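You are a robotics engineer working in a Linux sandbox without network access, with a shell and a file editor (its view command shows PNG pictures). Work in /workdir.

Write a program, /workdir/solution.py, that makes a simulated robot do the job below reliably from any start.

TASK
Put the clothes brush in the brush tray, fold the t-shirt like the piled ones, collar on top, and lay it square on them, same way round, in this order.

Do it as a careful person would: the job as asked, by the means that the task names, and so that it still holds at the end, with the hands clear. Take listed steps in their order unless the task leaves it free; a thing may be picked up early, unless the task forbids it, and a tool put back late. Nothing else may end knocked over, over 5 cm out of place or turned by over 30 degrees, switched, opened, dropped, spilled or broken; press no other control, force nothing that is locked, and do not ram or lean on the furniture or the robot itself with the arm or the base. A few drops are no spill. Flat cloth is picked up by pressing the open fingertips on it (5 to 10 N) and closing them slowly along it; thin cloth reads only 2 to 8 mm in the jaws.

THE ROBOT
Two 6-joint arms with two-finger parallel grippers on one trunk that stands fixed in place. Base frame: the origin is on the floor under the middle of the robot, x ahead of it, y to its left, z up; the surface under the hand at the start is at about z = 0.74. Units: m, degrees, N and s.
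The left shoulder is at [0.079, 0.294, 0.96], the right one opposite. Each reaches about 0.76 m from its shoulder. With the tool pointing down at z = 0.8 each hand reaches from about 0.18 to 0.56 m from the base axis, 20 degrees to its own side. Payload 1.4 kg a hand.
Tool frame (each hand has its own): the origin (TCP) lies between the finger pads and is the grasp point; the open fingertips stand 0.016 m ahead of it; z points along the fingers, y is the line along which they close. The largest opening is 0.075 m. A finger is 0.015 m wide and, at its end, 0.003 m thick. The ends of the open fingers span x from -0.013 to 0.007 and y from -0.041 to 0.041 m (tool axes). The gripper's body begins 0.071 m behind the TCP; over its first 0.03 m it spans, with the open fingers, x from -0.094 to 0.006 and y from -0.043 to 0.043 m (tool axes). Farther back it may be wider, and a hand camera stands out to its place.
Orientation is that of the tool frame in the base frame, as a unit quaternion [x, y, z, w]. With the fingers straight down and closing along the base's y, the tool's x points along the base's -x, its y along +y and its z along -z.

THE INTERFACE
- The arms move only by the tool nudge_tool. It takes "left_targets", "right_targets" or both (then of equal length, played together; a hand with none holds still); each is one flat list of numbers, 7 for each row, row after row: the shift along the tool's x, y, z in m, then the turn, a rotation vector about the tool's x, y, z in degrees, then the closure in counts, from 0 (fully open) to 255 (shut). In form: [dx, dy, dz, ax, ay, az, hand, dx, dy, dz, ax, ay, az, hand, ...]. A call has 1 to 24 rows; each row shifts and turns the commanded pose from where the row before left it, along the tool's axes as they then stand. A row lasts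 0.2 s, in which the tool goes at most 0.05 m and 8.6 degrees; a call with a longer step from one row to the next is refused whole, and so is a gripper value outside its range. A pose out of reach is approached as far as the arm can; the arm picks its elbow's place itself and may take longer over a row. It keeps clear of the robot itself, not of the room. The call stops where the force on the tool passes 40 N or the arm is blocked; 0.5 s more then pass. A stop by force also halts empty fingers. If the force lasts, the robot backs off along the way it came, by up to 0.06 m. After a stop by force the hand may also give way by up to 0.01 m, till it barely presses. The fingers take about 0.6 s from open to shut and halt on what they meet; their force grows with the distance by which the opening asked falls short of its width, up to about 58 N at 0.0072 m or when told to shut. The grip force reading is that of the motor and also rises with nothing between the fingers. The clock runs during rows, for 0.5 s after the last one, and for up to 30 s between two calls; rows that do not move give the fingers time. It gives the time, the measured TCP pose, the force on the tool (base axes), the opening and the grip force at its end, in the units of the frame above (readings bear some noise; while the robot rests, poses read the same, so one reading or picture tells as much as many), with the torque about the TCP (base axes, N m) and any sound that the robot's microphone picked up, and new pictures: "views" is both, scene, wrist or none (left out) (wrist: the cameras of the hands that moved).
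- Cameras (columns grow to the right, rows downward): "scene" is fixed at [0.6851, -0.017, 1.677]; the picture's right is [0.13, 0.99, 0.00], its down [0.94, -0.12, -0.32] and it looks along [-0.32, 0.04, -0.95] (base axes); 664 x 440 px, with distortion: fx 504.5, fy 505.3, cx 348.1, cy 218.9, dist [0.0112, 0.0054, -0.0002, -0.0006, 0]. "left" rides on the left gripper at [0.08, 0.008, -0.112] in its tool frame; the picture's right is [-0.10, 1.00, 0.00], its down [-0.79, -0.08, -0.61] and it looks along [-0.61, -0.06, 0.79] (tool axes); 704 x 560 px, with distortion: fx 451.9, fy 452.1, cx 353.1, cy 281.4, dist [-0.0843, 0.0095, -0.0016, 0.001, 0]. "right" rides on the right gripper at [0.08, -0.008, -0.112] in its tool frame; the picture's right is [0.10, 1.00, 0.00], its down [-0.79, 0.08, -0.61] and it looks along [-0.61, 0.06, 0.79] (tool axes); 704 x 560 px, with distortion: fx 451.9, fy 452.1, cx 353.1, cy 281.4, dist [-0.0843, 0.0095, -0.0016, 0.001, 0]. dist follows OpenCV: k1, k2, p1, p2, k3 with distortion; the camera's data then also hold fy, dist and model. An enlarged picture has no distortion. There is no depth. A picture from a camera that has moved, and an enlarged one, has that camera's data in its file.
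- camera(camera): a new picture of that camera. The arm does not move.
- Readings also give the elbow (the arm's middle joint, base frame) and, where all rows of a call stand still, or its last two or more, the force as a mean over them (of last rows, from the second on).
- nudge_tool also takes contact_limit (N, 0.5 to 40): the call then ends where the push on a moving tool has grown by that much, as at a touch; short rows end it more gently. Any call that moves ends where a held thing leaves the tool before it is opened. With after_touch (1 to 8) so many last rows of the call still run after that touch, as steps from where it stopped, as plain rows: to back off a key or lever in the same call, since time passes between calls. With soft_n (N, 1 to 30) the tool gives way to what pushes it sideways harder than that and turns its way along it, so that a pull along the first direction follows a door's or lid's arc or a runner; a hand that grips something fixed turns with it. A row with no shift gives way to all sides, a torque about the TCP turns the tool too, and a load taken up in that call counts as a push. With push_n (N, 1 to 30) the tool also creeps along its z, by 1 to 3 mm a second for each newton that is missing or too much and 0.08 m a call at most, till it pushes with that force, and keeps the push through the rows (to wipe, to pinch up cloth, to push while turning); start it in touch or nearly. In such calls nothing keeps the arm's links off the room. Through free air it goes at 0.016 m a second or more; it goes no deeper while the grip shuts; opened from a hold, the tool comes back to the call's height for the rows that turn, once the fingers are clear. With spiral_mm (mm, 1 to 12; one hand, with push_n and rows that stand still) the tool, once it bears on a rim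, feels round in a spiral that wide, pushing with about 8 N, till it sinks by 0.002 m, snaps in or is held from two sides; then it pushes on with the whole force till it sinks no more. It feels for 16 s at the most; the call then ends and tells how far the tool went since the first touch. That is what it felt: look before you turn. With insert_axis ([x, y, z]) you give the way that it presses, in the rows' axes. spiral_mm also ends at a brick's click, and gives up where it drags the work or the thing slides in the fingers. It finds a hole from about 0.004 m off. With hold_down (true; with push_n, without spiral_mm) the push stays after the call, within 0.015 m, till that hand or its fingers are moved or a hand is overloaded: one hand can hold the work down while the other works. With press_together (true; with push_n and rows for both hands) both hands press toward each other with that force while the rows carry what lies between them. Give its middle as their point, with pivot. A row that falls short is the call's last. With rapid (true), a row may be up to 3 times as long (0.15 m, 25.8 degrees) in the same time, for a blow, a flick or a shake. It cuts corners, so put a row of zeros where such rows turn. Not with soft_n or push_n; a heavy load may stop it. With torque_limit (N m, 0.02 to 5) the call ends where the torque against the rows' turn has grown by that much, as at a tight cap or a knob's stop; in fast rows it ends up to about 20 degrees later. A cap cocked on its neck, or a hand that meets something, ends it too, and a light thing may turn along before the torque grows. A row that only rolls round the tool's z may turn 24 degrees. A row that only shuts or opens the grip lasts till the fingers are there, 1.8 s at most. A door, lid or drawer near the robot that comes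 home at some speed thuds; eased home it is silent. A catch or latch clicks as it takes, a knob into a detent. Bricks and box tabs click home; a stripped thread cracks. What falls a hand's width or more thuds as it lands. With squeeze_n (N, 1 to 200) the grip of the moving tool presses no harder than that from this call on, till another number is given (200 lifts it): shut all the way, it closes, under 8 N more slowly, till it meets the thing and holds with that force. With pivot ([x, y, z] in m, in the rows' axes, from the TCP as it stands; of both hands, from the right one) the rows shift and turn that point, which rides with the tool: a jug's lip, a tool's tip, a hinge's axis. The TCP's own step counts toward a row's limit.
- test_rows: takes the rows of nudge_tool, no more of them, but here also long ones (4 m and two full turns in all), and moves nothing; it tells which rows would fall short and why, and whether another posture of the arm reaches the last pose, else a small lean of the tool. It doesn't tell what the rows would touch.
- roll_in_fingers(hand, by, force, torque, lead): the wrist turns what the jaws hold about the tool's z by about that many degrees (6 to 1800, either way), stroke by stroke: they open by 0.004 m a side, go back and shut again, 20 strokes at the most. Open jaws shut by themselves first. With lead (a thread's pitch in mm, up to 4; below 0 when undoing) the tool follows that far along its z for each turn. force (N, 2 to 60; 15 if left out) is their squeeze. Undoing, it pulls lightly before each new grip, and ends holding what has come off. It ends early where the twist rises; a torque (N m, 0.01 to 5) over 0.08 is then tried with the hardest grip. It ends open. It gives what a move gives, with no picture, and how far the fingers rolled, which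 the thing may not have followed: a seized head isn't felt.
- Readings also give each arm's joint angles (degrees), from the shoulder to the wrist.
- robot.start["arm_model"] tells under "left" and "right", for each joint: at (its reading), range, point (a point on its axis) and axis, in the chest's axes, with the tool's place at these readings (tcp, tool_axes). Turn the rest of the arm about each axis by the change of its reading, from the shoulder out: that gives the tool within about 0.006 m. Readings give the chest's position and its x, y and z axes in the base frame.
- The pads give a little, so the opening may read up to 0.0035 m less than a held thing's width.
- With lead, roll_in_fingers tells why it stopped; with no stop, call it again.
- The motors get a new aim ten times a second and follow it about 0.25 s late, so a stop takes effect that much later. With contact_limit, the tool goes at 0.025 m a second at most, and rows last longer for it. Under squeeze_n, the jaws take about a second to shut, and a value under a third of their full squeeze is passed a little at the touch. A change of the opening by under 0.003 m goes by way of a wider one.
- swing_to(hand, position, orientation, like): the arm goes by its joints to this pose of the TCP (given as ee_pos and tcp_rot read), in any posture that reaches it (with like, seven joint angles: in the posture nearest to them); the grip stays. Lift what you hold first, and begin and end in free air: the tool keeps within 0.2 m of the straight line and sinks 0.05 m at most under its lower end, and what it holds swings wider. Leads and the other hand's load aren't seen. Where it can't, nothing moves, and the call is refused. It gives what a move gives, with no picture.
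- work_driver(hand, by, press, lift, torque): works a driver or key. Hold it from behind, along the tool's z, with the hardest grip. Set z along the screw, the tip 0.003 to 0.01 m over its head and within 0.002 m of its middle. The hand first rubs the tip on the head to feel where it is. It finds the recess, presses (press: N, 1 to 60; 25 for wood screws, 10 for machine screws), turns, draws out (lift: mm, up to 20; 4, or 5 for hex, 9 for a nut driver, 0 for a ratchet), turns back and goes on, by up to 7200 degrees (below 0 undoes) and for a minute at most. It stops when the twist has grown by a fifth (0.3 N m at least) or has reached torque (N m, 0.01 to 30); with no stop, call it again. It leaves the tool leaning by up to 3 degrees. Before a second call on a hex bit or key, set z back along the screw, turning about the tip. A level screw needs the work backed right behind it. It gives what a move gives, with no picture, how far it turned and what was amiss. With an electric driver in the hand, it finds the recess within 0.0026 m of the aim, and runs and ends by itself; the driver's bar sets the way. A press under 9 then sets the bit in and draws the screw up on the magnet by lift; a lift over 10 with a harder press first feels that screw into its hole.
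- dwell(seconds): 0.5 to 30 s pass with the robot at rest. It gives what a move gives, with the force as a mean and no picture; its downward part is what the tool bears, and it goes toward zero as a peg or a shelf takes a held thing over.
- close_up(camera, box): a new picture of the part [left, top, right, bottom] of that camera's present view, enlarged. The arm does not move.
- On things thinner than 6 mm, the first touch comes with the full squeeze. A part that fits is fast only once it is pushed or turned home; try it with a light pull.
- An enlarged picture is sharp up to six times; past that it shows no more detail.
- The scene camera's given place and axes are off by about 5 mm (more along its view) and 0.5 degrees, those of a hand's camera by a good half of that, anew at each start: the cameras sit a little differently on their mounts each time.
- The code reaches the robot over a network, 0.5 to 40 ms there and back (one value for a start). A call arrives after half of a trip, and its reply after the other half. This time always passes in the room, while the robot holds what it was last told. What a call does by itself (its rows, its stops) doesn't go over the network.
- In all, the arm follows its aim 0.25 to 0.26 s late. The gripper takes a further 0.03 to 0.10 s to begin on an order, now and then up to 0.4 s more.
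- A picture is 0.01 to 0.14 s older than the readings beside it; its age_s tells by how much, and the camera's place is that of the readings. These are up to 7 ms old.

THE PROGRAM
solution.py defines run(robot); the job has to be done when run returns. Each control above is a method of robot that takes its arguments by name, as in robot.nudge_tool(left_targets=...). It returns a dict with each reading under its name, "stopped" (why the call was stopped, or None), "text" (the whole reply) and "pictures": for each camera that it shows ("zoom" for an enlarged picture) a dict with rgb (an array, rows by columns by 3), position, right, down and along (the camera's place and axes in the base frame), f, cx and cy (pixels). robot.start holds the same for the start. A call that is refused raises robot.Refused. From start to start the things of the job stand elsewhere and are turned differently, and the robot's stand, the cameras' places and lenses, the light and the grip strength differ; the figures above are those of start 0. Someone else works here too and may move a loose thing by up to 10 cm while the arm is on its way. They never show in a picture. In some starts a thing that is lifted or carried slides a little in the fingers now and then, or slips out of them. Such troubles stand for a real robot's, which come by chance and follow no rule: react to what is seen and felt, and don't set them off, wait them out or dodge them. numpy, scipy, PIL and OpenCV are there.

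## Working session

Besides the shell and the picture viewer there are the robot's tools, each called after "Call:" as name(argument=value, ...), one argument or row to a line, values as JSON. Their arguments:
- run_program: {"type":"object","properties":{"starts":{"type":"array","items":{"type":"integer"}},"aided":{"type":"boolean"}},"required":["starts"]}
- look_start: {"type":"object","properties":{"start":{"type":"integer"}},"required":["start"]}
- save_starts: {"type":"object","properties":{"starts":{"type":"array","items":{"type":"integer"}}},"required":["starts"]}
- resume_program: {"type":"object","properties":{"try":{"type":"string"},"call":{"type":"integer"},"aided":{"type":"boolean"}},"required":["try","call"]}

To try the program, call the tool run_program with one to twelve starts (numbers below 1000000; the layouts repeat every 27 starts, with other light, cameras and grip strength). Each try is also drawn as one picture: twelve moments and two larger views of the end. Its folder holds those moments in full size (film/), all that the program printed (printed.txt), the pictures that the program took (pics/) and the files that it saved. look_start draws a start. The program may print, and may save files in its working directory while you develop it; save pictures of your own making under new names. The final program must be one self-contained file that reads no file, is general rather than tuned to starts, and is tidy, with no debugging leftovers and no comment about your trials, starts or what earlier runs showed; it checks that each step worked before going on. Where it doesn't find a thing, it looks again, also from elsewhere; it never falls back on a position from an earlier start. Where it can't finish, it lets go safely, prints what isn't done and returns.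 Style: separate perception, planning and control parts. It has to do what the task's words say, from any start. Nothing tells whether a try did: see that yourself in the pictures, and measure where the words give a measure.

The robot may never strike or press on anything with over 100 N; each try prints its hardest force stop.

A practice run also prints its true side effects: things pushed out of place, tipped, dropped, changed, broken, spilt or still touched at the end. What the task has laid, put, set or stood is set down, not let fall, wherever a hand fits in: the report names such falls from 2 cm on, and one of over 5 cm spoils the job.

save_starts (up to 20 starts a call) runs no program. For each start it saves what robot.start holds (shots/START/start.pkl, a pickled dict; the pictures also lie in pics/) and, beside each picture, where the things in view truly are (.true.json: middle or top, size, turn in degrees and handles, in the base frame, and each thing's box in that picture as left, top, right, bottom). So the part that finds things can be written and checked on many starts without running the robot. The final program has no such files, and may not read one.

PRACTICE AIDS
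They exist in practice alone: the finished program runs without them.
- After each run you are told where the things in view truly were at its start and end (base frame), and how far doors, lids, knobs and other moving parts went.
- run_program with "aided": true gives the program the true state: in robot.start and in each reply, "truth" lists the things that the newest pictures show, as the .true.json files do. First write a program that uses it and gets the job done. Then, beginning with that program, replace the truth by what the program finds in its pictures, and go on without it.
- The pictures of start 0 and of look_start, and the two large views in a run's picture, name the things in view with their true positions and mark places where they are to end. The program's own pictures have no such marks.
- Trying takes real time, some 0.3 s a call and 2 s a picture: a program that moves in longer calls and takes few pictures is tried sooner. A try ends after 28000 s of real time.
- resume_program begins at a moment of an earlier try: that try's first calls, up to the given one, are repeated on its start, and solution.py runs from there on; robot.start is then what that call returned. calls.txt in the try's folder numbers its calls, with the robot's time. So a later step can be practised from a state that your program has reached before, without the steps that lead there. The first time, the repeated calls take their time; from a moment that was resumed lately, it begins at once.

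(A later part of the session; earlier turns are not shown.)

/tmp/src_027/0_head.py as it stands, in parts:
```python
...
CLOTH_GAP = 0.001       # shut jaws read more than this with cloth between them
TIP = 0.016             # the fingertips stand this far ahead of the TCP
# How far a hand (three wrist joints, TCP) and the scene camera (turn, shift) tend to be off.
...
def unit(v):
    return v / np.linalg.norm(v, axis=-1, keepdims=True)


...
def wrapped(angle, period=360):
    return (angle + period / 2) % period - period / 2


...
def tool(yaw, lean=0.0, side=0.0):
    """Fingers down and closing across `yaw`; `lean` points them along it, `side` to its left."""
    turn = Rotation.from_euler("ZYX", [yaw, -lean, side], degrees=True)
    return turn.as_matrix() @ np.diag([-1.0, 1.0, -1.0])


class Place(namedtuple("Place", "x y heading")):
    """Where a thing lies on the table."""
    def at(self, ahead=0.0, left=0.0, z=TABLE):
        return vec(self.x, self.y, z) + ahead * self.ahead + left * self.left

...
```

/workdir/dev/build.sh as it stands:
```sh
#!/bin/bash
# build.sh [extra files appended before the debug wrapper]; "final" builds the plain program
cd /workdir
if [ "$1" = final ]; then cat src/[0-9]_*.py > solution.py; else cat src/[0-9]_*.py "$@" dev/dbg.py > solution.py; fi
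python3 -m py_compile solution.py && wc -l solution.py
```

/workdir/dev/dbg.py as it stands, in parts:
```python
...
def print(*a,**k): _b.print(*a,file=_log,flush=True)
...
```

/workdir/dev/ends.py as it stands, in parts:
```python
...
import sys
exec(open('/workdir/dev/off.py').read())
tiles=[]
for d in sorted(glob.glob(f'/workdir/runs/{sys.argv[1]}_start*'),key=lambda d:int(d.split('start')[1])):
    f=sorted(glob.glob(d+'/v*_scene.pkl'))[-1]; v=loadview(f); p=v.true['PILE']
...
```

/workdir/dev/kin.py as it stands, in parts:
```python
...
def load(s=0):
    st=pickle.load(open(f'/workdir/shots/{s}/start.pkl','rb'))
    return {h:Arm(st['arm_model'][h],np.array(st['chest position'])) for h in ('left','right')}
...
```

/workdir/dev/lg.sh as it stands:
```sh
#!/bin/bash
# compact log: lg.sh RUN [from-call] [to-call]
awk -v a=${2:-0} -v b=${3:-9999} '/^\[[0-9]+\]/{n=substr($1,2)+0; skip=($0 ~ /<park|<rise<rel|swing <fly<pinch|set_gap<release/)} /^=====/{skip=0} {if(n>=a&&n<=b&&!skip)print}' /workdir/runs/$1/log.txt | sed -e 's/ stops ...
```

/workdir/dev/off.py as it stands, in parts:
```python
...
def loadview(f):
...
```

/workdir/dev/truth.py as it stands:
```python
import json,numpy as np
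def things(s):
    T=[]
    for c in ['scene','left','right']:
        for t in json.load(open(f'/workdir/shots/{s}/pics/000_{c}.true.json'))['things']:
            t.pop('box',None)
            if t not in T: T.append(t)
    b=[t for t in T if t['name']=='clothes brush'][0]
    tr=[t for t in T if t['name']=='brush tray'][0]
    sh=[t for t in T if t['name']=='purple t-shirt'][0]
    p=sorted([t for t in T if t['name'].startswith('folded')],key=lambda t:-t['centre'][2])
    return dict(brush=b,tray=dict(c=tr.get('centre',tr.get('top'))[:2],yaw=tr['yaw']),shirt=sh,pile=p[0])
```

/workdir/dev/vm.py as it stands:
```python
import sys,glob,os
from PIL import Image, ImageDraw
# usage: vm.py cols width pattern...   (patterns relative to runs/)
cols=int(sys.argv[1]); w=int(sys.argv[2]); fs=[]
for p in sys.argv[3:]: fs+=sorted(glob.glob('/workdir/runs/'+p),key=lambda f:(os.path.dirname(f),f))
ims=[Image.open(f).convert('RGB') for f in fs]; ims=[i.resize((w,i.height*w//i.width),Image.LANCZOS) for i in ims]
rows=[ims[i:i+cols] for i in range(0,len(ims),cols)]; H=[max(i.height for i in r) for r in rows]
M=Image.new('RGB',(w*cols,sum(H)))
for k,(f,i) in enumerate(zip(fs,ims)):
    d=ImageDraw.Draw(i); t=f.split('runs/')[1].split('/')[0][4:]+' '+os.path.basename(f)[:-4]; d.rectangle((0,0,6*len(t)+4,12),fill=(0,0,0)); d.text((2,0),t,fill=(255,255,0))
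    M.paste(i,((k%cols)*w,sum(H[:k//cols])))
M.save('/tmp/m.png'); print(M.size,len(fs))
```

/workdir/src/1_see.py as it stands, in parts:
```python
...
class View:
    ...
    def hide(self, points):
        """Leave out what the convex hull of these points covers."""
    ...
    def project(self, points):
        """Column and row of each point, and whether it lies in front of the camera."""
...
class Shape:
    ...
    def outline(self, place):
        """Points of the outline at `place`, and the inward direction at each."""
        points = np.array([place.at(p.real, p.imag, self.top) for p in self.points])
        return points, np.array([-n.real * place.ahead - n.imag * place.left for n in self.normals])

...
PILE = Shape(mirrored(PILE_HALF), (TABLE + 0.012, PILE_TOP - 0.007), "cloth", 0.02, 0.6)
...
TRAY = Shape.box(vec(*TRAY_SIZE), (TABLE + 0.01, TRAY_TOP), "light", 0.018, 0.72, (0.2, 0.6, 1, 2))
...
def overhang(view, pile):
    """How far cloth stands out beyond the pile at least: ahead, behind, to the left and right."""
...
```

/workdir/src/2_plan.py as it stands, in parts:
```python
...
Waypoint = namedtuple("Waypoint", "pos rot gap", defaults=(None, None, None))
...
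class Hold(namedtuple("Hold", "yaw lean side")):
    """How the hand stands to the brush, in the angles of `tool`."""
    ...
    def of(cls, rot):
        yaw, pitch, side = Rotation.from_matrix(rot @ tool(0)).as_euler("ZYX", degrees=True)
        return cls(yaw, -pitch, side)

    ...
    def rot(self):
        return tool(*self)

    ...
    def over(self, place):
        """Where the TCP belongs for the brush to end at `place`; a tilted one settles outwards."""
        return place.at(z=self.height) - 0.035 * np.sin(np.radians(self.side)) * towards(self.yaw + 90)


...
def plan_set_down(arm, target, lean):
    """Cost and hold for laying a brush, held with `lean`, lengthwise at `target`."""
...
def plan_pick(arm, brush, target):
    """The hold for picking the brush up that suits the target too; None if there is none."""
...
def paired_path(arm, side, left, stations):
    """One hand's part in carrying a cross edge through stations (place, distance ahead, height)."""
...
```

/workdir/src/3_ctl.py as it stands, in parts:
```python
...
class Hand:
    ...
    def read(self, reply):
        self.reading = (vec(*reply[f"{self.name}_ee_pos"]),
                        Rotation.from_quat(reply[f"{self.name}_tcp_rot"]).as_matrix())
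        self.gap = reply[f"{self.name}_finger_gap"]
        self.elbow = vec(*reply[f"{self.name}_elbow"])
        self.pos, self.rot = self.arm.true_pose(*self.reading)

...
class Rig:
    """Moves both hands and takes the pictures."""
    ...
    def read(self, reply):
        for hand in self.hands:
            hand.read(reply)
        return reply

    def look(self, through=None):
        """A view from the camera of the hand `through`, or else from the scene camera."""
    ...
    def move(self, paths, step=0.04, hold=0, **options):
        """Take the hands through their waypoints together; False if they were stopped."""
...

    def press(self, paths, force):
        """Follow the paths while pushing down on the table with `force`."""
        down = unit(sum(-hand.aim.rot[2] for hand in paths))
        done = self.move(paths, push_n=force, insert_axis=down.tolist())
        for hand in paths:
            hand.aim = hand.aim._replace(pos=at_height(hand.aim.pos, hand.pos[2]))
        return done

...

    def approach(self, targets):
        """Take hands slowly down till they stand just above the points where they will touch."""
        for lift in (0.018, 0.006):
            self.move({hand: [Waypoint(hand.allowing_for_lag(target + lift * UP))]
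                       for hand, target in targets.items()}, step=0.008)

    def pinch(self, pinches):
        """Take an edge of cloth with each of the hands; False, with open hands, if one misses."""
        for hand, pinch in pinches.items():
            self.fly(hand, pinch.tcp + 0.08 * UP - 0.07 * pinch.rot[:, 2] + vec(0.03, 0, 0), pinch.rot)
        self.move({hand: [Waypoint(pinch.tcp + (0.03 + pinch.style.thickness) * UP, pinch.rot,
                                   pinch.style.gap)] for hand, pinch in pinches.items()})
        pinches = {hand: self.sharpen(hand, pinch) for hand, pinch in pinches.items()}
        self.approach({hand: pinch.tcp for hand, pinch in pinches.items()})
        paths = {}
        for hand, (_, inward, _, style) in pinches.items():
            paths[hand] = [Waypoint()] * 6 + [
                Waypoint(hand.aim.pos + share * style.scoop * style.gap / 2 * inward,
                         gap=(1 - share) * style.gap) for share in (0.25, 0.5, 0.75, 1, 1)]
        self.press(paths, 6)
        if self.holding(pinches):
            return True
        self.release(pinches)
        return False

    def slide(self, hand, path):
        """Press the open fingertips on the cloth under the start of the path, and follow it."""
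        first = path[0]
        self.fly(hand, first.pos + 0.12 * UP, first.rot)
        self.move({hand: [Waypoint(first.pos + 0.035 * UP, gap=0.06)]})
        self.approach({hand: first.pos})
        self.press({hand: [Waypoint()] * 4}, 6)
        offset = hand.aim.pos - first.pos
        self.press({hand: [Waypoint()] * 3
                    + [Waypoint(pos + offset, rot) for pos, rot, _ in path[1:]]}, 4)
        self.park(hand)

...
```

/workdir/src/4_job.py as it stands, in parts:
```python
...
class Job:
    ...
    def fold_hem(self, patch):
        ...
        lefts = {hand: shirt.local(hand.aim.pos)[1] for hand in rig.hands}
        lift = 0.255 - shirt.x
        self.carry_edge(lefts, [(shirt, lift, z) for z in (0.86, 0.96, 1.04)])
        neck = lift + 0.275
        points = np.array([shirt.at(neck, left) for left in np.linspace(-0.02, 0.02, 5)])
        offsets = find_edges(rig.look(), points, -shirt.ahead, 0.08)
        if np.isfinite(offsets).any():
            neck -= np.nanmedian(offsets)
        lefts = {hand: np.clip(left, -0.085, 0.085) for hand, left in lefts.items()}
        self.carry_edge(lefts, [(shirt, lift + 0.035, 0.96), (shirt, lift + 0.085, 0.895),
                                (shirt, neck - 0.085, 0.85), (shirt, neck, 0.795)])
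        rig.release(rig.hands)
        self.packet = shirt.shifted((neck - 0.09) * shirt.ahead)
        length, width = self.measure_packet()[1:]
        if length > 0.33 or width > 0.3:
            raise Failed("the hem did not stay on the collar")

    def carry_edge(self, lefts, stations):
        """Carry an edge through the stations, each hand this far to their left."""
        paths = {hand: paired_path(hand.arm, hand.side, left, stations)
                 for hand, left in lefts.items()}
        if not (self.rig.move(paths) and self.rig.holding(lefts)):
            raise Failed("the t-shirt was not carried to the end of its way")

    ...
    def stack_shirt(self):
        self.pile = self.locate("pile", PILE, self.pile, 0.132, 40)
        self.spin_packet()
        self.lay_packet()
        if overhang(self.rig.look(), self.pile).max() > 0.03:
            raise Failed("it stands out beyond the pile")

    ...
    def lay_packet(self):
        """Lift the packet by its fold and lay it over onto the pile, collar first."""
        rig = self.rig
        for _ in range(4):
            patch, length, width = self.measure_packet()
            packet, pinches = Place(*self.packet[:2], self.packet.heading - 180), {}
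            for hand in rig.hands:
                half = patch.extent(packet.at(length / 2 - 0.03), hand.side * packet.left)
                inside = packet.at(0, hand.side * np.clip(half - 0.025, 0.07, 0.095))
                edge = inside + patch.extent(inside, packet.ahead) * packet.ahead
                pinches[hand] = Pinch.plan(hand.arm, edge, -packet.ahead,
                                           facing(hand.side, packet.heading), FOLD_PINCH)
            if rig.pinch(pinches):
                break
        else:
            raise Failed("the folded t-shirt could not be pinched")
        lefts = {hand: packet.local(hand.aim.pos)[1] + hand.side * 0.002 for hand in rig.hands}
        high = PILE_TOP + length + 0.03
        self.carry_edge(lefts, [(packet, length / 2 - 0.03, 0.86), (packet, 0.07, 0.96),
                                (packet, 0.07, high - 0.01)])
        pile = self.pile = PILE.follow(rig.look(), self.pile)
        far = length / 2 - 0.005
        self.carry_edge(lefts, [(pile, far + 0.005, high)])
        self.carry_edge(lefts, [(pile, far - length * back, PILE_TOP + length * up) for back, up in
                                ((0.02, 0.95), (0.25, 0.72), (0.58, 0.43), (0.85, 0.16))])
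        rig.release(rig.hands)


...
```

View /tmp/m.png

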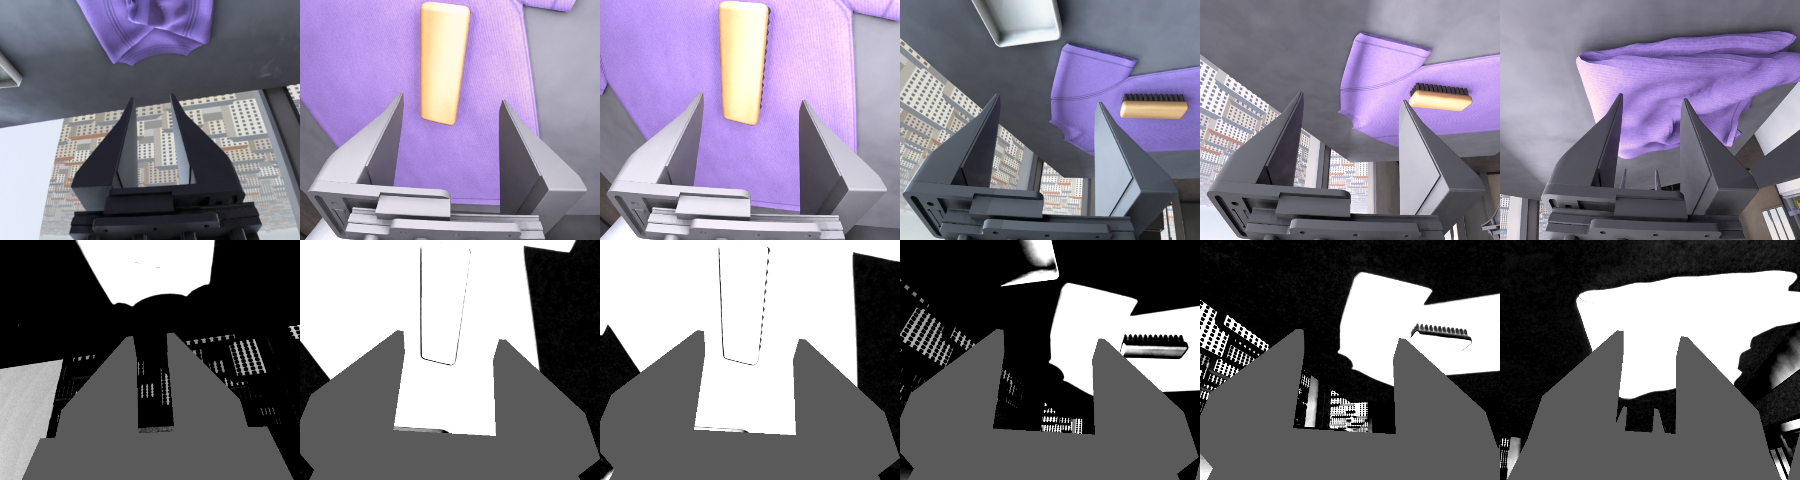

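```bash
cd /workdir; dev/lg.sh 029_start22 63 102 | grep -v "^patch\|fly<look_at" | cut -c1-150 | sed 's/<tuck_sides.*t=/ t=/'; grep "calibrate \[" runs/029_start*/log.txt | cut -c1-170; python3 dev/vm.py 4 450 '029_start22/v063*.jpg' '029_start22/v075*.jpg' '029_start22/v099*.jpg' '029_start22/v119*.jpg'
```

```text
[63] cam scene <observe<measure_strip<tuck_sides
TRUE purple t-shirt {m: [0.473, 0.239, 0.747], c: [[0.688, 0.33, 0.745], [0.219, 0.358, 0.747], [0.217, 0.122, 0.749], [0.693, 0.148, 0.743]], 'top_z'
l [0.53  0.252 0.949] e[ 2 -2 -1] a1 F[-4  1 -2] gap 0.0279
[65] cam left <look_at<observe<measure_strip
[67] swing <fly<slide t=69.9  
l [0.59  0.238 0.88 ] e[-6 -2 -2] a2 F[-7  0 -1] gap 0.0279
[68] nudge <slide t=71.0  
l [0.591 0.241 0.8  ] e[-6  1  3] a1 F[0 0 2] gap 0.0603
[69] nudge <approach<slide t=72.2  
l [0.599 0.238 0.78 ] e[-2 -1  2] a1 F[-8  1  0] gap 0.0603
[70] nudge <approach<slide t=73.1  
l [0.598 0.24  0.77 ] e[ 1 -1  3] a1 F[-2 -1  3] gap 0.0603
[71] nudge <press<slide t=74.4  
l [0.599 0.24  0.759] e[ 1 -1 -7] a1 F[0 0 4] gap 0.0603
[72] nudge <press<slide t=76.2  
l [0.65  0.239 0.754] e[-1 -2 -5] a1 F[-1 -1  2] gap 0.0603
[75] cam scene <observe<measure_strip<tuck_sides
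TRUE purple t-shirt {m: [0.473, 0.239, 0.747], c: [[0.684, 0.337, 0.75], [0.219, 0.357, 0.747], [0.217, 0.122, 0.75], [0.69, 0.144, 0.751]], 'top_z': 
l [0.531 0.253 0.95 ] e[ 3 -2  0] a1 F[-5  0 -1] gap 0.0603
[77] cam left <look_at<observe<measure_strip
[79] swing <fly<slide t=83.3  
l [0.593 0.237 0.88 ] e[-5 -3 -2] a2 F[-1  0 -1] gap 0.0603
[80] nudge <slide t=84.5  
l [0.592 0.238 0.797] e[-5 -2  0] a1 F[-1  0  2] gap 0.0603
[81] nudge <approach<slide t=85.6  
l [0.599 0.241 0.781] e[-3 -1  1] a1 F[-4  0  2] gap 0.0603
[82] nudge <approach<slide t=86.5  
l [0.598 0.239 0.77 ] e[-2 -1  3] a1 F[-1 -1  3] gap 0.0603
[83] nudge <press<slide t=87.9  
l [0.598 0.24  0.759] e[-2 -1 -8] a0 F[-1  1  3] gap 0.0603
[84] nudge <press<slide t=89.6  
l [0.649 0.238 0.754] e[-3 -2 -5] a0 F[0 0 2] gap 0.0603
[87] cam scene <observe<measure_strip<tuck_sides
TRUE purple t-shirt {m: [0.493, 0.239, 0.747], c: [[0.706, 0.335, 0.748], [0.239, 0.355, 0.752], [0.236, 0.125, 0.75], [0.708, 0.141, 0.751]], 'top_z'
l [0.53  0.251 0.949] e[ 2 -2 -1] a1 F[-4  0 -2] gap 0.0603
[89] cam left <look_at<observe<measure_strip
[91] swing <fly<slide t=97.0  
l [0.608 0.237 0.88 ] e[-5 -3 -2] a2 F[-2  0 -1] gap 0.0603
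[92] nudge <slide t=98.1  
l [0.607 0.239 0.796] e[-6 -1 -1] a2 F[0 0 1] gap 0.0603
[93] nudge <approach<slide t=99.3  
l [0.615 0.239 0.781] e[-3 -2  0] a1 F[-7  0  1] gap 0.0603
[94] nudge <approach<slide t=100.2  
l [0.616 0.239 0.771] e[-1 -2  3] a1 F[-1  0  2] gap 0.0603
[95] nudge <press<slide t=101.5  
l [0.615 0.239 0.76 ] e[-1 -2 -8] a1 F[-1  0  4] gap 0.0603
[96] nudge <press<slide t=103.3  
l [0.65  0.239 0.751] e[-2 -3 -9] a0 F[0 0 2] gap 0.0603
[99] cam scene <observe<measure_strip<tuck_sides
TRUE purple t-shirt {m: [0.514, 0.239, 0.746], c: [[0.727, 0.335, 0.747], [0.26, 0.357, 0.752], [0.255, 0.128, 0.75], [0.728, 0.14, 0.751]], 'top_z': 
l [0.53  0.253 0.949] e[ 2 -2 -1] a1 F[-3  0 -2] gap 0.0603
[101] cam left <look_at<observe<measure_strip
===== fold_hem [] after call 102
runs/029_start10/log.txt:      calibrate [-1.924  0.935 -1.442  0.    -0.002  0.     2.107  1.485 -0.467  0.002 -0.002 -0.001  0.065  0.198 -0.226 -0.001  0.002 -0.013]
runs/029_start13/log.txt:      calibrate [-2.428  0.094  1.299 -0.002 -0.005 -0.    -0.505  0.69  -0.952 -0.001  0.003  0.001  0.007 -0.188 -0.097  0.002  0.001 -0.004]
runs/029_start17/log.txt:      calibrate [ 2.465 -0.171 -2.478 -0.002 -0.002  0.    -1.378 -2.336  1.866  0.001  0.002 -0.002 -0.174 -0.015 -0.226  0.001  0.001 -0.008]
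runs/029_start18/log.txt:      calibrate [ 0.01   0.04  -0.109  0.001  0.    -0.002  2.973 -0.353  1.867  0.    -0.003 -0.001 -0.188  0.091  0.048 -0.     0.002 -0.014]
runs/029_start22/log.txt:      calibrate [-5.798  0.036  3.099 -0.002 -0.002  0.003 -0.639  2.796  1.251 -0.001  0.004  0.    -0.199 -0.237 -0.015  0.002 -0.001 -0.001]
runs/029_start4/log.txt:      calibrate [ 3.352 -0.324 -3.803  0.002  0.002 -0.     2.053 -0.521 -0.793  0.002 -0.005 -0.004 -0.     0.541 -0.01  -0.002  0.002 -0.009]
(1800, 298) 4
```

View /tmp/m.png

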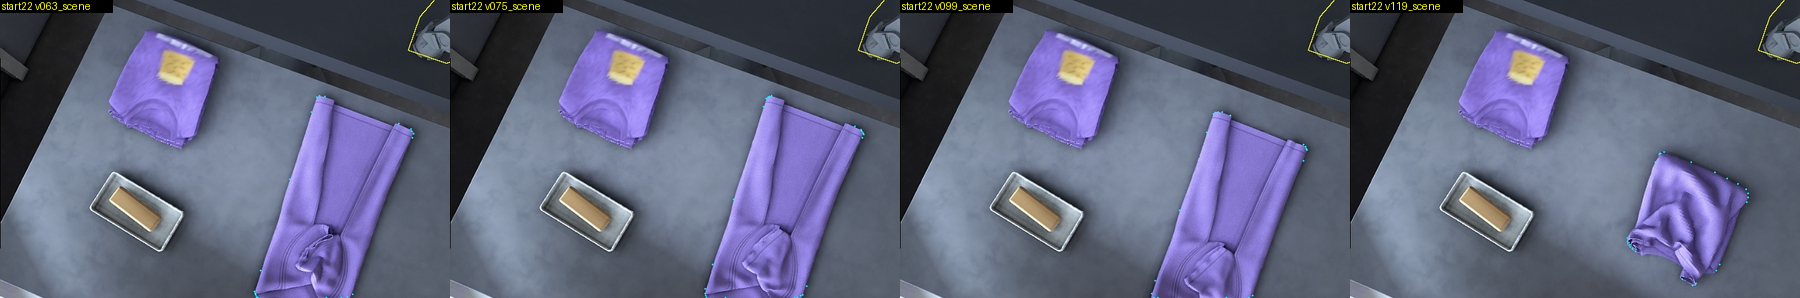

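```bash
cd /workdir; cat > dev/crops.py <<'E'
# crops.py TRY PATTERN [cols] [which]: rectified top-down crops round the shirt for scene views whose log line matches
import sys,re
exec(open('/workdir/dev/off.py').read())
tiles=[]; half=float(os.environ.get('H',0.17)); px=int(os.environ.get('PX',300))
for d in sorted(glob.glob(f'/workdir/runs/{sys.argv[1]}_start*'),key=lambda d:int(d.split('start')[1])):
  for pat in sys.argv[2].split(','):
    ns=[int(m.group(1)) for m in re.finditer(r'^\[(\d+)\] cam scene (.*)$',open(d+'/log.txt').read(),re.M) if re.search(pat,m.group(2))]
    if not ns: tiles.append(np.zeros((px,px,3),'u1')); continue
    n=ns[-1]; v=loadview(f'{d}/v{n:03d}_scene.pkl')
    t=[o for o in v.d['truth'] or [] if o['name']=='purple t-shirt']
    c=np.array(t[0]['centre']) if t else v.true['PILE'].at(z=0.815)
    if 'stack_shirt$' in pat: c=v.true['PILE'].at(z=0.815)
    s=np.linspace(half,-half,px); g=c+np.stack([*np.meshgrid(s,s,indexing='ij'),np.zeros((px,px))],-1)
    col,row,_=v.project(g); im=cv2.remap(v.picture['rgb'],col.astype('f4'),row.astype('f4'),cv2.INTER_CUBIC)
    if 'stack_shirt$' in pat:
        o=PILE.outline(v.true['PILE'])[0]
        for p in o: cv2.circle(im,(int((half-(p[1]-c[1]))/2/half*px),int((half-(p[0]-c[0]))/2/half*px)),1,(0,255,0),-1)
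    cv2.putText(im,d.split('_start')[-1]+' #%d'%n,(4,16),0,0.55,(255,255,0),2); tiles.append(im)
n=int(sys.argv[3]) if len(sys.argv)>3 else 6
tiles+=[tiles[0]*0]*(-len(tiles)%n)
cv2.imwrite('/tmp/m.png',np.vstack([np.hstack(tiles[i:i+n]) for i in range(0,len(tiles),n)])[...,::-1])
E
python3 dev/crops.py 029 'measure_packet<fold_hem,measure_packet<lay,^<stack_shirt$' 6; for s in 4 10 13 17 18 22; do echo "## $s"; dev/lg.sh 029_start$s | awk '/===== fold_hem/{p=1} /===== stack/{p=0} p' | grep -A2 "<press<pinch\|carry_edge\|cam scene" | grep -v "^--\|^\[\|^fit\|^patch" | cut -c1-200 | sed -e 's/ a[0-9] F.*gap//' -e 's/TRUE purple.*top_z/top/' | tr '\n' ' '; echo; done
```

```text
## 4
l [0.304 0.282 0.763] e[0 1 0] 0.0039 r [0.284 0.101 0.762] e[2 5 0] 0.0039 l [0.262 0.284 1.04 ] e[4 2 0] 0.004 r [0.259 0.103 1.036] e[ 7  6 -4] 0.0039 top': 1.036, 'neck': [0.541, 0.191, 0.742]} l [0.547 0.268 0.798] e[1 3 3] 0.004 r [0.539 0.09  0.79 ] e[ 0 -6 -5] 0.0039 top': 0.775, 'neck': [0.565, 0.199, 0.742]} 
## 10
l [0.292 0.28  0.759] e[ 2 -1 -5] 0.0037 r [0.294 0.084 0.764] e[2 4 1] 0.0041 l [0.262 0.278 1.039] e[ 7 -3 -1] 0.0038 r [0.26  0.083 1.036] e[ 5  3 -4] 0.0041 top': 1.044, 'neck': [0.543, 0.182, 0.742]} l [0.548 0.266 0.797] e[6 2 2] 0.0038 r [0.538 0.088 0.787] e[-4 -6 -8] 0.004 top': 0.791, 'neck': [0.567, 0.195, 0.742]} 
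## 13
l [0.279 0.231 0.756] e[-2  0 -7] 0.0032 r [0.276 0.05  0.761] e[ 1  6 -1] 0.0037 l [0.26  0.231 1.037] e[ 5 -1 -3] 0.0031 r [0.259 0.046 1.035] e[ 4  2 -5] 0.0037 top': 1.04, 'neck': [0.54, 0.124, 0.742]} l [0.542 0.223 0.794] e[ 2  0 -1] 0.0031 r [0.536 0.047 0.792] e[-3 -6 -3] 0.0037 top': 0.775, 'neck': [0.547, 0.126, 0.741]} 
## 17
l [0.291 0.235 0.764] e[ 2 -2  0] 0.0029 r [0.283 0.051 0.758] e[ 2  2 -4] 0.0038 l [0.262 0.237 1.039] e[ 3 -1 -1] 0.0029 r [0.255 0.05  1.036] e[ 4  0 -4] 0.0038 top': 1.04, 'neck': [0.534, 0.126, 0.742]} l [0.542 0.218 0.795] e[3 1 0] 0.0029 r [0.533 0.044 0.792] e[ 1 -4 -3] 0.0033 top': 0.785, 'neck': [0.538, 0.125, 0.742]} 
## 18
l [0.297 0.348 0.756] e[-1  0 -7] 0.003 r [0.29  0.183 0.764] e[2 6 0] 0.0033 l [0.26  0.345 1.039] e[ 3 -3 -1] 0.003 r [0.258 0.18  1.031] e[ 4  4 -9] 0.0033 top': 1.044, 'neck': [0.54, 0.24, 0.742]} l [0.544 0.339 0.795] e[3 2 0] 0.003 r [0.539 0.17  0.789] e[-1 -3 -6] 0.0033 top': 0.787, 'neck': [0.565, 0.25, 0.742]} 
## 22
l [0.274 0.339 0.758] e[-2 -1 -5] 0.0029 r [0.271 0.153 0.76 ] e[ 2  8 -3] 0.004 l [0.257 0.336 1.039] e[ 2 -4 -1] 0.0027 r [0.262 0.147 1.031] e[ 7  2 -9] 0.004 top': 1.048, 'neck': [0.54, 0.238, 0.742]} l [0.541 0.326 0.795] e[2 2 0] 0.0027 r [0.535 0.151 0.785] e[ -4  -2 -10] 0.0039 top': 0.791, 'neck': [0.569, 0.249, 0.742]} 
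```

View /tmp/m.png

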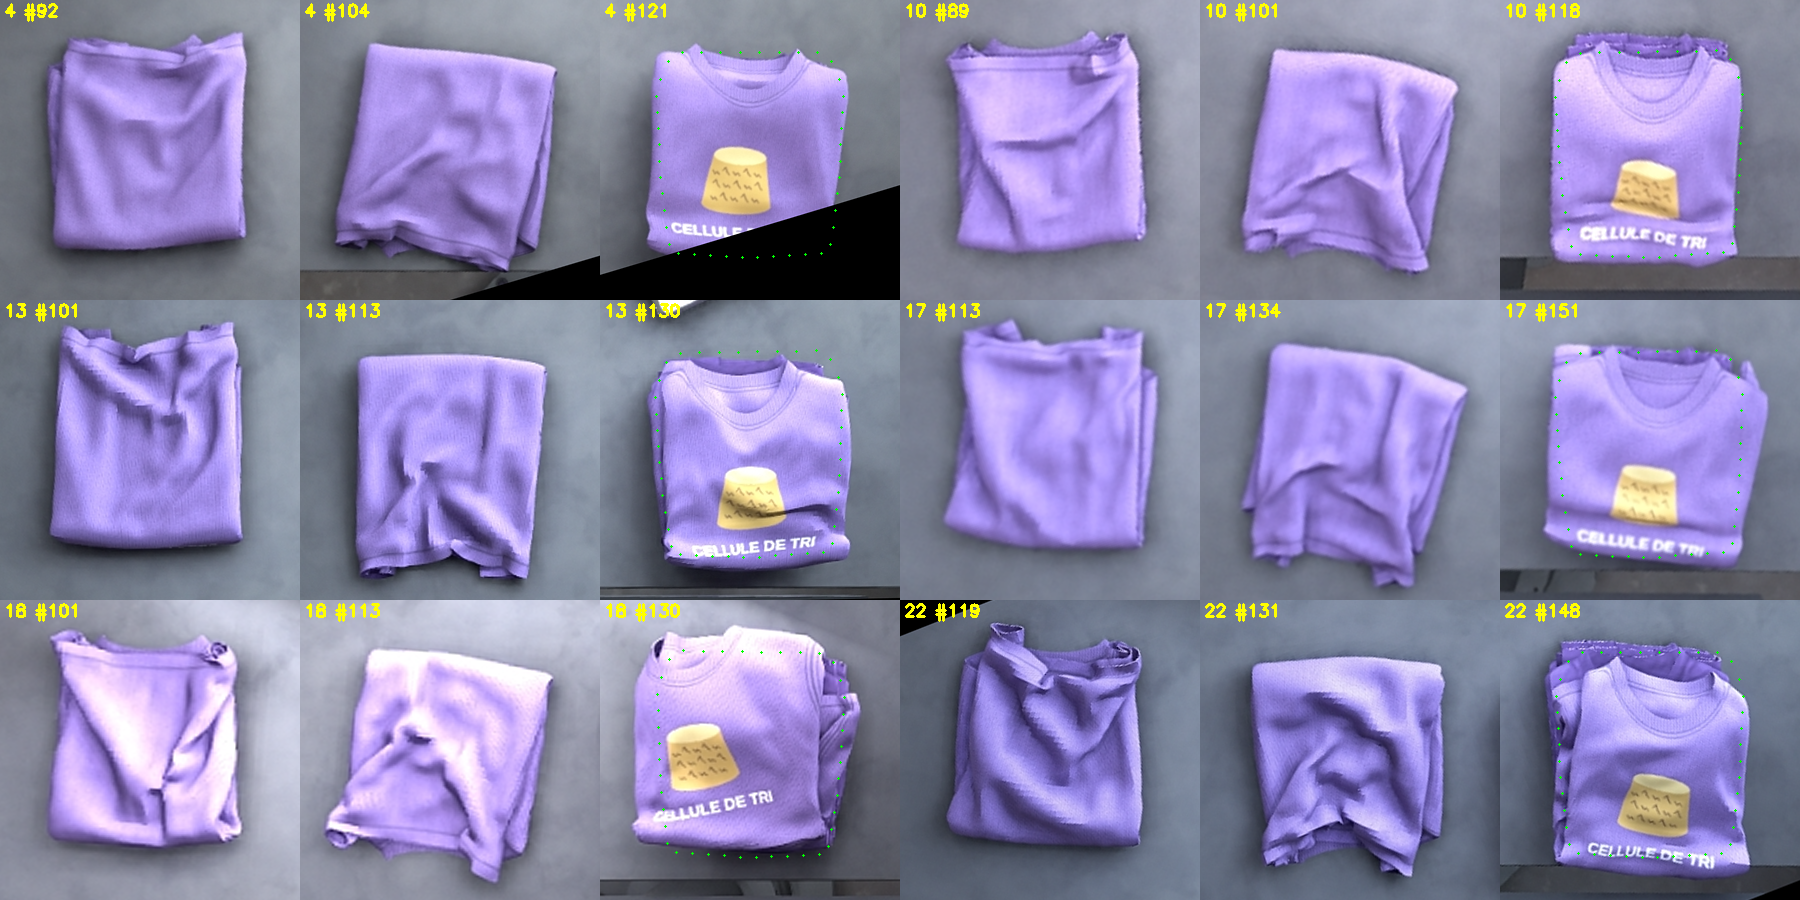

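```bash
cd /workdir; for s in 4 10 17; do dev/lg.sh 029_start$s 24 38 | grep -v "^fit TRAY\|purple" | cut -c1-150 | sed 's/<stow_brush//'; done; python3 dev/vm.py 4 450 '029_start4/v030*.jpg' '029_start4/v037*.jpg' '029_start10/v030*.jpg' '029_start10/v037*.jpg'
```

```text
[24] cam right <sight_brush<pick_brush<carry_brush
fit BRUSH (0.520 0.090 -24.7) -> (0.529 0.091 -24.6) 0.92
[25] nudge <pick_brush<carry_brush t=20.4  
r [0.535 0.095 0.784] e[0 2 5] a1 F[-7 -7  2] gap 0.064
[26] nudge <set_gap<pick_brush<carry_brush t=22.9  
r [0.537 0.098 0.783] e[3 5 4] a2 F[4 3 0] gap 0.0444
[27] nudge <carry_brush t=25.2  
r [ 0.665 -0.064  0.826] e[-3 -4  1] a1 F[-10  -4   0] gap 0.0444
[28] cam scene <carry_brush
TRUE clothes brush {m: [0.657, -0.057, 0.805], 'yaw': -35.0, 'tilt': 7}
[29] nudge <carry_brush t=27.0  
r [ 0.695 -0.211  0.815] e[ -6   2 -10] a3 F[ 9  1 -3] gap 0.0444
[30] cam scene <carry_brush
TRUE clothes brush {m: [0.691, -0.2, 0.793], 'yaw': -55.0, 'tilt': 10}
[31] nudge <carry_brush t=27.8  
r [ 0.704 -0.212  0.822] e[-2  2  1] a1 F[-9 -2  0] gap 0.0444
[32] nudge <carry_brush t=29.1  
r [ 0.707 -0.212  0.794] e[ 4  2 11] a2 F[0 0 5] gap 0.0441
[33] nudge <set_gap<carry_brush t=30.8  
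r [ 0.709 -0.212  0.797] e[ 6  3 14] a2 F[1 1 1] gap 0.0602
[34] nudge <back_out<carry_brush t=32.1  
r [ 0.662 -0.2    0.822] e[-3  0 -5] a1 F[ 7  1 -2] gap 0.0602
[37] cam scene <locate
TRUE clothes brush {m: [0.716, -0.175, 0.761], 'yaw': -69.0, 'tilt': 0}
[38] cam scene <locate
fit BRUSH (0.520 -0.060 0.0) -> (0.716 -0.175 -69.4) 0.98
===== fold_sleeve [-1] after call 38
[24] cam right <sight_brush<pick_brush<carry_brush
fit BRUSH (0.471 0.087 -25.2) -> (0.460 0.095 -24.2) 0.98
[25] nudge <pick_brush<carry_brush t=19.9  
r [0.459 0.092 0.776] e[-3 -2  0] a1 F[-5 -7  1] gap 0.0639
[26] nudge <set_gap<pick_brush<carry_brush t=22.6  
r [0.461 0.095 0.774] e[-1  1 -2] a0 F[2 4 0] gap 0.0417
[27] nudge <carry_brush t=25.7  
r [ 0.63  -0.08   0.825] e[ 0 -2  0] a1 F[-6 -3  0] gap 0.0417
[28] cam scene <carry_brush
TRUE clothes brush {m: [0.636, -0.084, 0.814], 'yaw': -32.0, 'tilt': 10}
[29] nudge <carry_brush t=27.5  
r [ 0.667 -0.252  0.817] e[-6 -2 -8] a2 F[ 9  2 -1] gap 0.0417
[30] cam scene <carry_brush
TRUE clothes brush {m: [0.671, -0.256, 0.805], 'yaw': -45.0, 'tilt': 12}
[31] nudge <carry_brush t=28.3  
r [ 0.675 -0.25   0.816] e[-2 -2  0] a1 F[-10  -2   0] gap 0.0417
[32] nudge <carry_brush t=29.4  
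r [ 0.67  -0.25   0.775] e[-4 -2  1] a1 F[-1 -1  2] gap 0.0417
[33] nudge <set_gap<carry_brush t=30.5  
r [ 0.674 -0.249  0.777] e[ 0 -1  3] a1 F[-9 -2  2] gap 0.0597
[34] nudge <back_out<carry_brush t=31.6  
r [ 0.641 -0.235  0.82 ] e[-2  1 -4] a1 F[7 0 0] gap 0.0597
[37] cam scene <locate
TRUE clothes brush {m: [0.673, -0.254, 0.761], 'yaw': -44.0, 'tilt': 0}
[38] cam scene <locate
fit BRUSH (0.520 -0.060 0.0) -> (0.669 -0.254 -43.0) 0.84
===== fold_sleeve [-1] after call 38
[24] cam right <sight_brush<pick_brush<carry_brush
fit BRUSH (0.469 0.035 -26.0) -> (0.482 0.039 -25.5) 1.00
[25] nudge <pick_brush<carry_brush t=19.7  
r [0.484 0.039 0.778] e[-1 -2  4] a0 F[0 0 1] gap 0.064
[26] nudge <set_gap<pick_brush<carry_brush t=22.2  
r [0.487 0.04  0.776] e[ 2 -1  2] a0 F[-7 -6  1] gap 0.0417
[27] nudge <carry_brush t=24.4  
r [ 0.597 -0.153  0.827] e[-3 -3  2] a1 F[-8 -4 -2] gap 0.0417
[28] cam scene <carry_brush
TRUE clothes brush {m: [0.589, -0.149, 0.815], 'yaw': -53.0, 'tilt': 7}
[29] nudge <carry_brush t=26.3  
r [ 0.624 -0.339  0.822] e[-5  2 -3] a1 F[10 -1 -1] gap 0.0417
[30] cam scene <carry_brush
TRUE clothes brush {m: [0.622, -0.332, 0.808], 'yaw': -82.0, 'tilt': 13}
[31] nudge <carry_brush t=27.1  
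r [ 0.628 -0.34   0.813] e[-6  2  1] a1 F[-5  0  0] gap 0.0417
[32] nudge <carry_brush t=28.3  
r [ 0.631 -0.342  0.778] e[-3  1  3] a0 F[-2  0  4] gap 0.0419
[33] nudge <set_gap<carry_brush t=29.4  
r [ 0.633 -0.342  0.777] e[0 1 2] a0 F[-9  1  1] gap 0.0596
[34] nudge <back_out<carry_brush t=30.6  
r [ 0.621 -0.346  0.831] e[ 4 -1 -2] a1 F[ 8  1 -1] gap 0.0596
[37] cam scene <locate
TRUE clothes brush {m: [0.632, -0.333, 0.761], 'yaw': -80.0, 'tilt': 0}
[38] cam scene <locate
fit BRUSH (0.520 -0.060 0.0) -> (0.626 -0.335 -79.4) 0.84
===== fold_sleeve [-1] after call 38
(1800, 298) 4
```

```bash
cd /workdir; python3 - <<'E'
def sub(f,a,b):
    s=open(f).read(); assert s.count(a)==1,(f,a,s.count(a)); open(f,'w').write(s.replace(a,b))
H,S,P,C,J='src/0_head.py','src/1_see.py','src/2_plan.py','src/3_ctl.py','src/4_job.py'
sub(H,'Rotation.from_euler("ZYX", [yaw, -lean, side], degrees=True)','Rotation.from_euler("ZXY", [yaw, side, -lean], degrees=True)')
sub(P,'yaw, pitch, side = Rotation.from_matrix(rot @ tool(0)).as_euler("ZYX", degrees=True)','yaw, side, pitch = Rotation.from_matrix(rot @ tool(0)).as_euler("ZXY", degrees=True)')
sub(P,'- 0.035 * np.sin','- 0.02 * np.sin')
sub(C,'''    def press(self, paths, force):
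        """Follow the paths while pushing down on the table with `force`."""
        down = unit(sum(-hand.aim.rot[2] for hand in paths))
        done = self.move(paths, push_n=force, insert_axis=down.tolist())
''','''    def press(self, paths, force, step=0.04):
        """Follow the paths while pushing down on the table with `force`."""
        down = unit(sum(-hand.aim.rot[2] for hand in paths))
        done = self.move(paths, step, push_n=force, insert_axis=down.tolist())
''')
sub(C,'''    def approach(self, targets):
        """Take hands slowly down till they stand just above the points where they will touch."""
''','''    def touch_down(self, targets):
        """Take hands slowly down to these points, and press on till they sink no further."""
''')
sub(C,'''                       for hand, target in targets.items()}, step=0.008)
''','''                       for hand, target in targets.items()}, step=0.008)
        for _ in range(4):
            heights = {hand: hand.pos[2] for hand in targets}
            self.press({hand: [Waypoint()] * 4 for hand in targets}, PRESS)
            if all(heights[hand] - hand.pos[2] < 0.005 for hand in targets):
                break
''')
sub(C,"self.approach({hand: pinch.tcp","self.touch_down({hand: pinch.tcp")
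sub(C,"[Waypoint()] * 6 + [\n","[Waypoint()] * 4 + [\n")
sub(C,"self.press(paths, 6)","self.press(paths, PRESS)")
sub(C,'''        self.approach({hand: first.pos})
        self.press({hand: [Waypoint()] * 4}, 6)
''','''        self.touch_down({hand: first.pos})
''')
sub(C,"for pos, rot, _ in path[1:]]}, 4)","for pos, rot, _ in path[1:]]}, 5, 0.008)")
sub(H,"TIP = 0.016 ","PRESS = 6               # newtons on cloth that is being pinched\nTIP = 0.016 ")
sub(J,"np.clip(left, -0.085, 0.085)","np.clip(left, -0.09, 0.09)")
sub(J,'''        far = length / 2 - 0.005
        self.carry_edge(lefts, [(pile, far + 0.005, high)])''','''        far = length / 2 + 0.005
        self.carry_edge(lefts, [(pile, far, high)])''')
sub(J,"((0.02, 0.95), (0.25, 0.72), (0.58, 0.43), (0.85, 0.16))","((0, 0.92), (0.2, 0.7), (0.55, 0.42), (0.86, 0.16))")
sub(J,"if overhang(self.rig.look(), self.pile).max() > 0.03:","view = self.rig.look().hide(TRAY.outline(self.tray)[0])\n        if overhang(view, self.pile).max() > 0.03:")
E
cat > /tmp/r.py <<'E'
exec(open('/workdir/dev/off.py').read())
st=pickle.load(open('/workdir/shots/0/start.pkl','rb'))
class R: start=st
rig=Rig(R)
for s in range(27):
    t=things(s); b=Place(*t['brush']['centre'][:2],t['brush']['yaw']); tr=Place(*t['tray']['c'],t['tray']['yaw']); p=Place(*t['pile']['centre'][:2],0)
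    h=plan_pick(rig.right.arm,b,tr); c,l=plan_set_down(rig.right.arm,tr,h.lean)
    dev=[np.round(Hold.of(paired_path(x.arm,x.side,x.side*0.09,[(p,0.135,1.09)])[0].rot)).astype(int) for x in rig.hands]
    print(s,np.round(h).astype(int),np.round(l).astype(int),'askew',round(wrapped(l.yaw-tr.heading,180)),'| hover',*dev)
E
python3 /tmp/r.py
```

```text
0 [-25  30  20] [72 30 -4] askew 0 | hover [-77  59   5] [ 71  39 -12]
1 [-19  30   8] [ 82  30 -16] askew 0 | hover [-80  62   3] [ 73  24 -17]
2 [155   0 -12] [-92   0   4] askew 0 | hover [-80  65   3] [ 70  33 -15]
3 [155   0 -20] [-86   0  16] askew 0 | hover [-80  59   3] [ 71  36 -12]
4 [-25  30  16] [-72  30  36] askew 10 | hover [-76  71   3] [ 70  28 -19]
5 [ 2 30 12] [82 30 -4] askew 0 | hover [-77  59   5] [ 68  30 -13]
6 [155   0  -4] [99  0  0] askew 0 | hover [-76  77   2] [ 83   5 -21]
7 [-12  30  16] [ 59  30 -12] askew 0 | hover [-76  71   3] [ 70  28 -19]
8 [ 0 30  0] [ 71  30 -16] askew -10 | hover [-77  65   4] [ 76  24 -19]
9 [-23  30   0] [-54  30   0] askew 0 | hover [-76  74   2] [ 88   5 -21]
10 [-25  30   8] [-52  30  20] askew 0 | hover [-80  65   3] [ 69  36 -15]
11 [-26  30   8] [72 30  0] askew 0 | hover [-77  65   4] [ 76  24 -19]
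12 [155   0 -20] [-90   0   8] askew 0 | hover [-78  56   5] [ 72  33 -13]
13 [155   0  -4] [115   0   0] askew 0 | hover [-71  71   3] [ 82   9 -21]
14 [ 5 30  8] [-72  30   4] askew 0 | hover [-77  59   5] [ 71  39 -12]
15 [155   0 -20] [-95   0   0] askew 0 | hover [-77  59   5] [ 71  39 -12]
16 [-14  30   0] [ 74  30 -16] askew 0 | hover [-77  74   1] [ 82   9 -21]
17 [155   0  -4] [-103    0   16] askew -10 | hover [-76  71   3] [ 81  12 -21]
18 [-25  30  20] [79 30 -8] askew 0 | hover [-80  62   3] [ 68  30 -13]
19 [-25  30   8] [-65  30   0] askew 0 | hover [-80  65   3] [ 69  36 -15]
20 [-25  30  16] [ 78  30 -16] askew 0 | hover [-79  71   2] [ 65  33 -15]
21 [-9 30 16] [97 30  0] askew 0 | hover [-80  59   3] [ 77  27 -16]
22 [-13  30  12] [ 81  30 -12] askew 0 | hover [-77  59   5] [ 71  39 -12]
23 [-12  20   0] [-80  20  20] askew 10 | hover [-77  62   4] [ 72  27 -16]
24 [-25  30  16] [-82  30  16] askew 0 | hover [-66  71   3] [ 75  25 -22]
25 [-7 30 16] [ 84  30 -12] askew 0 | hover [-74  71   2] [ 70  28 -19]
26 [155   0 -20] [-93   0   8] askew 0 | hover [-77  59   5] [ 71  39 -12]
```

```bash
cd /workdir; dev/build.sh; python3 dev/mock.py | tail -3; tail -2 /tmp/mock/log.txt
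```

```text
1332 solution.py

[140] cam scene <stack_shirt
      overhang [0.004 0.018 0.008 0.   ]
```

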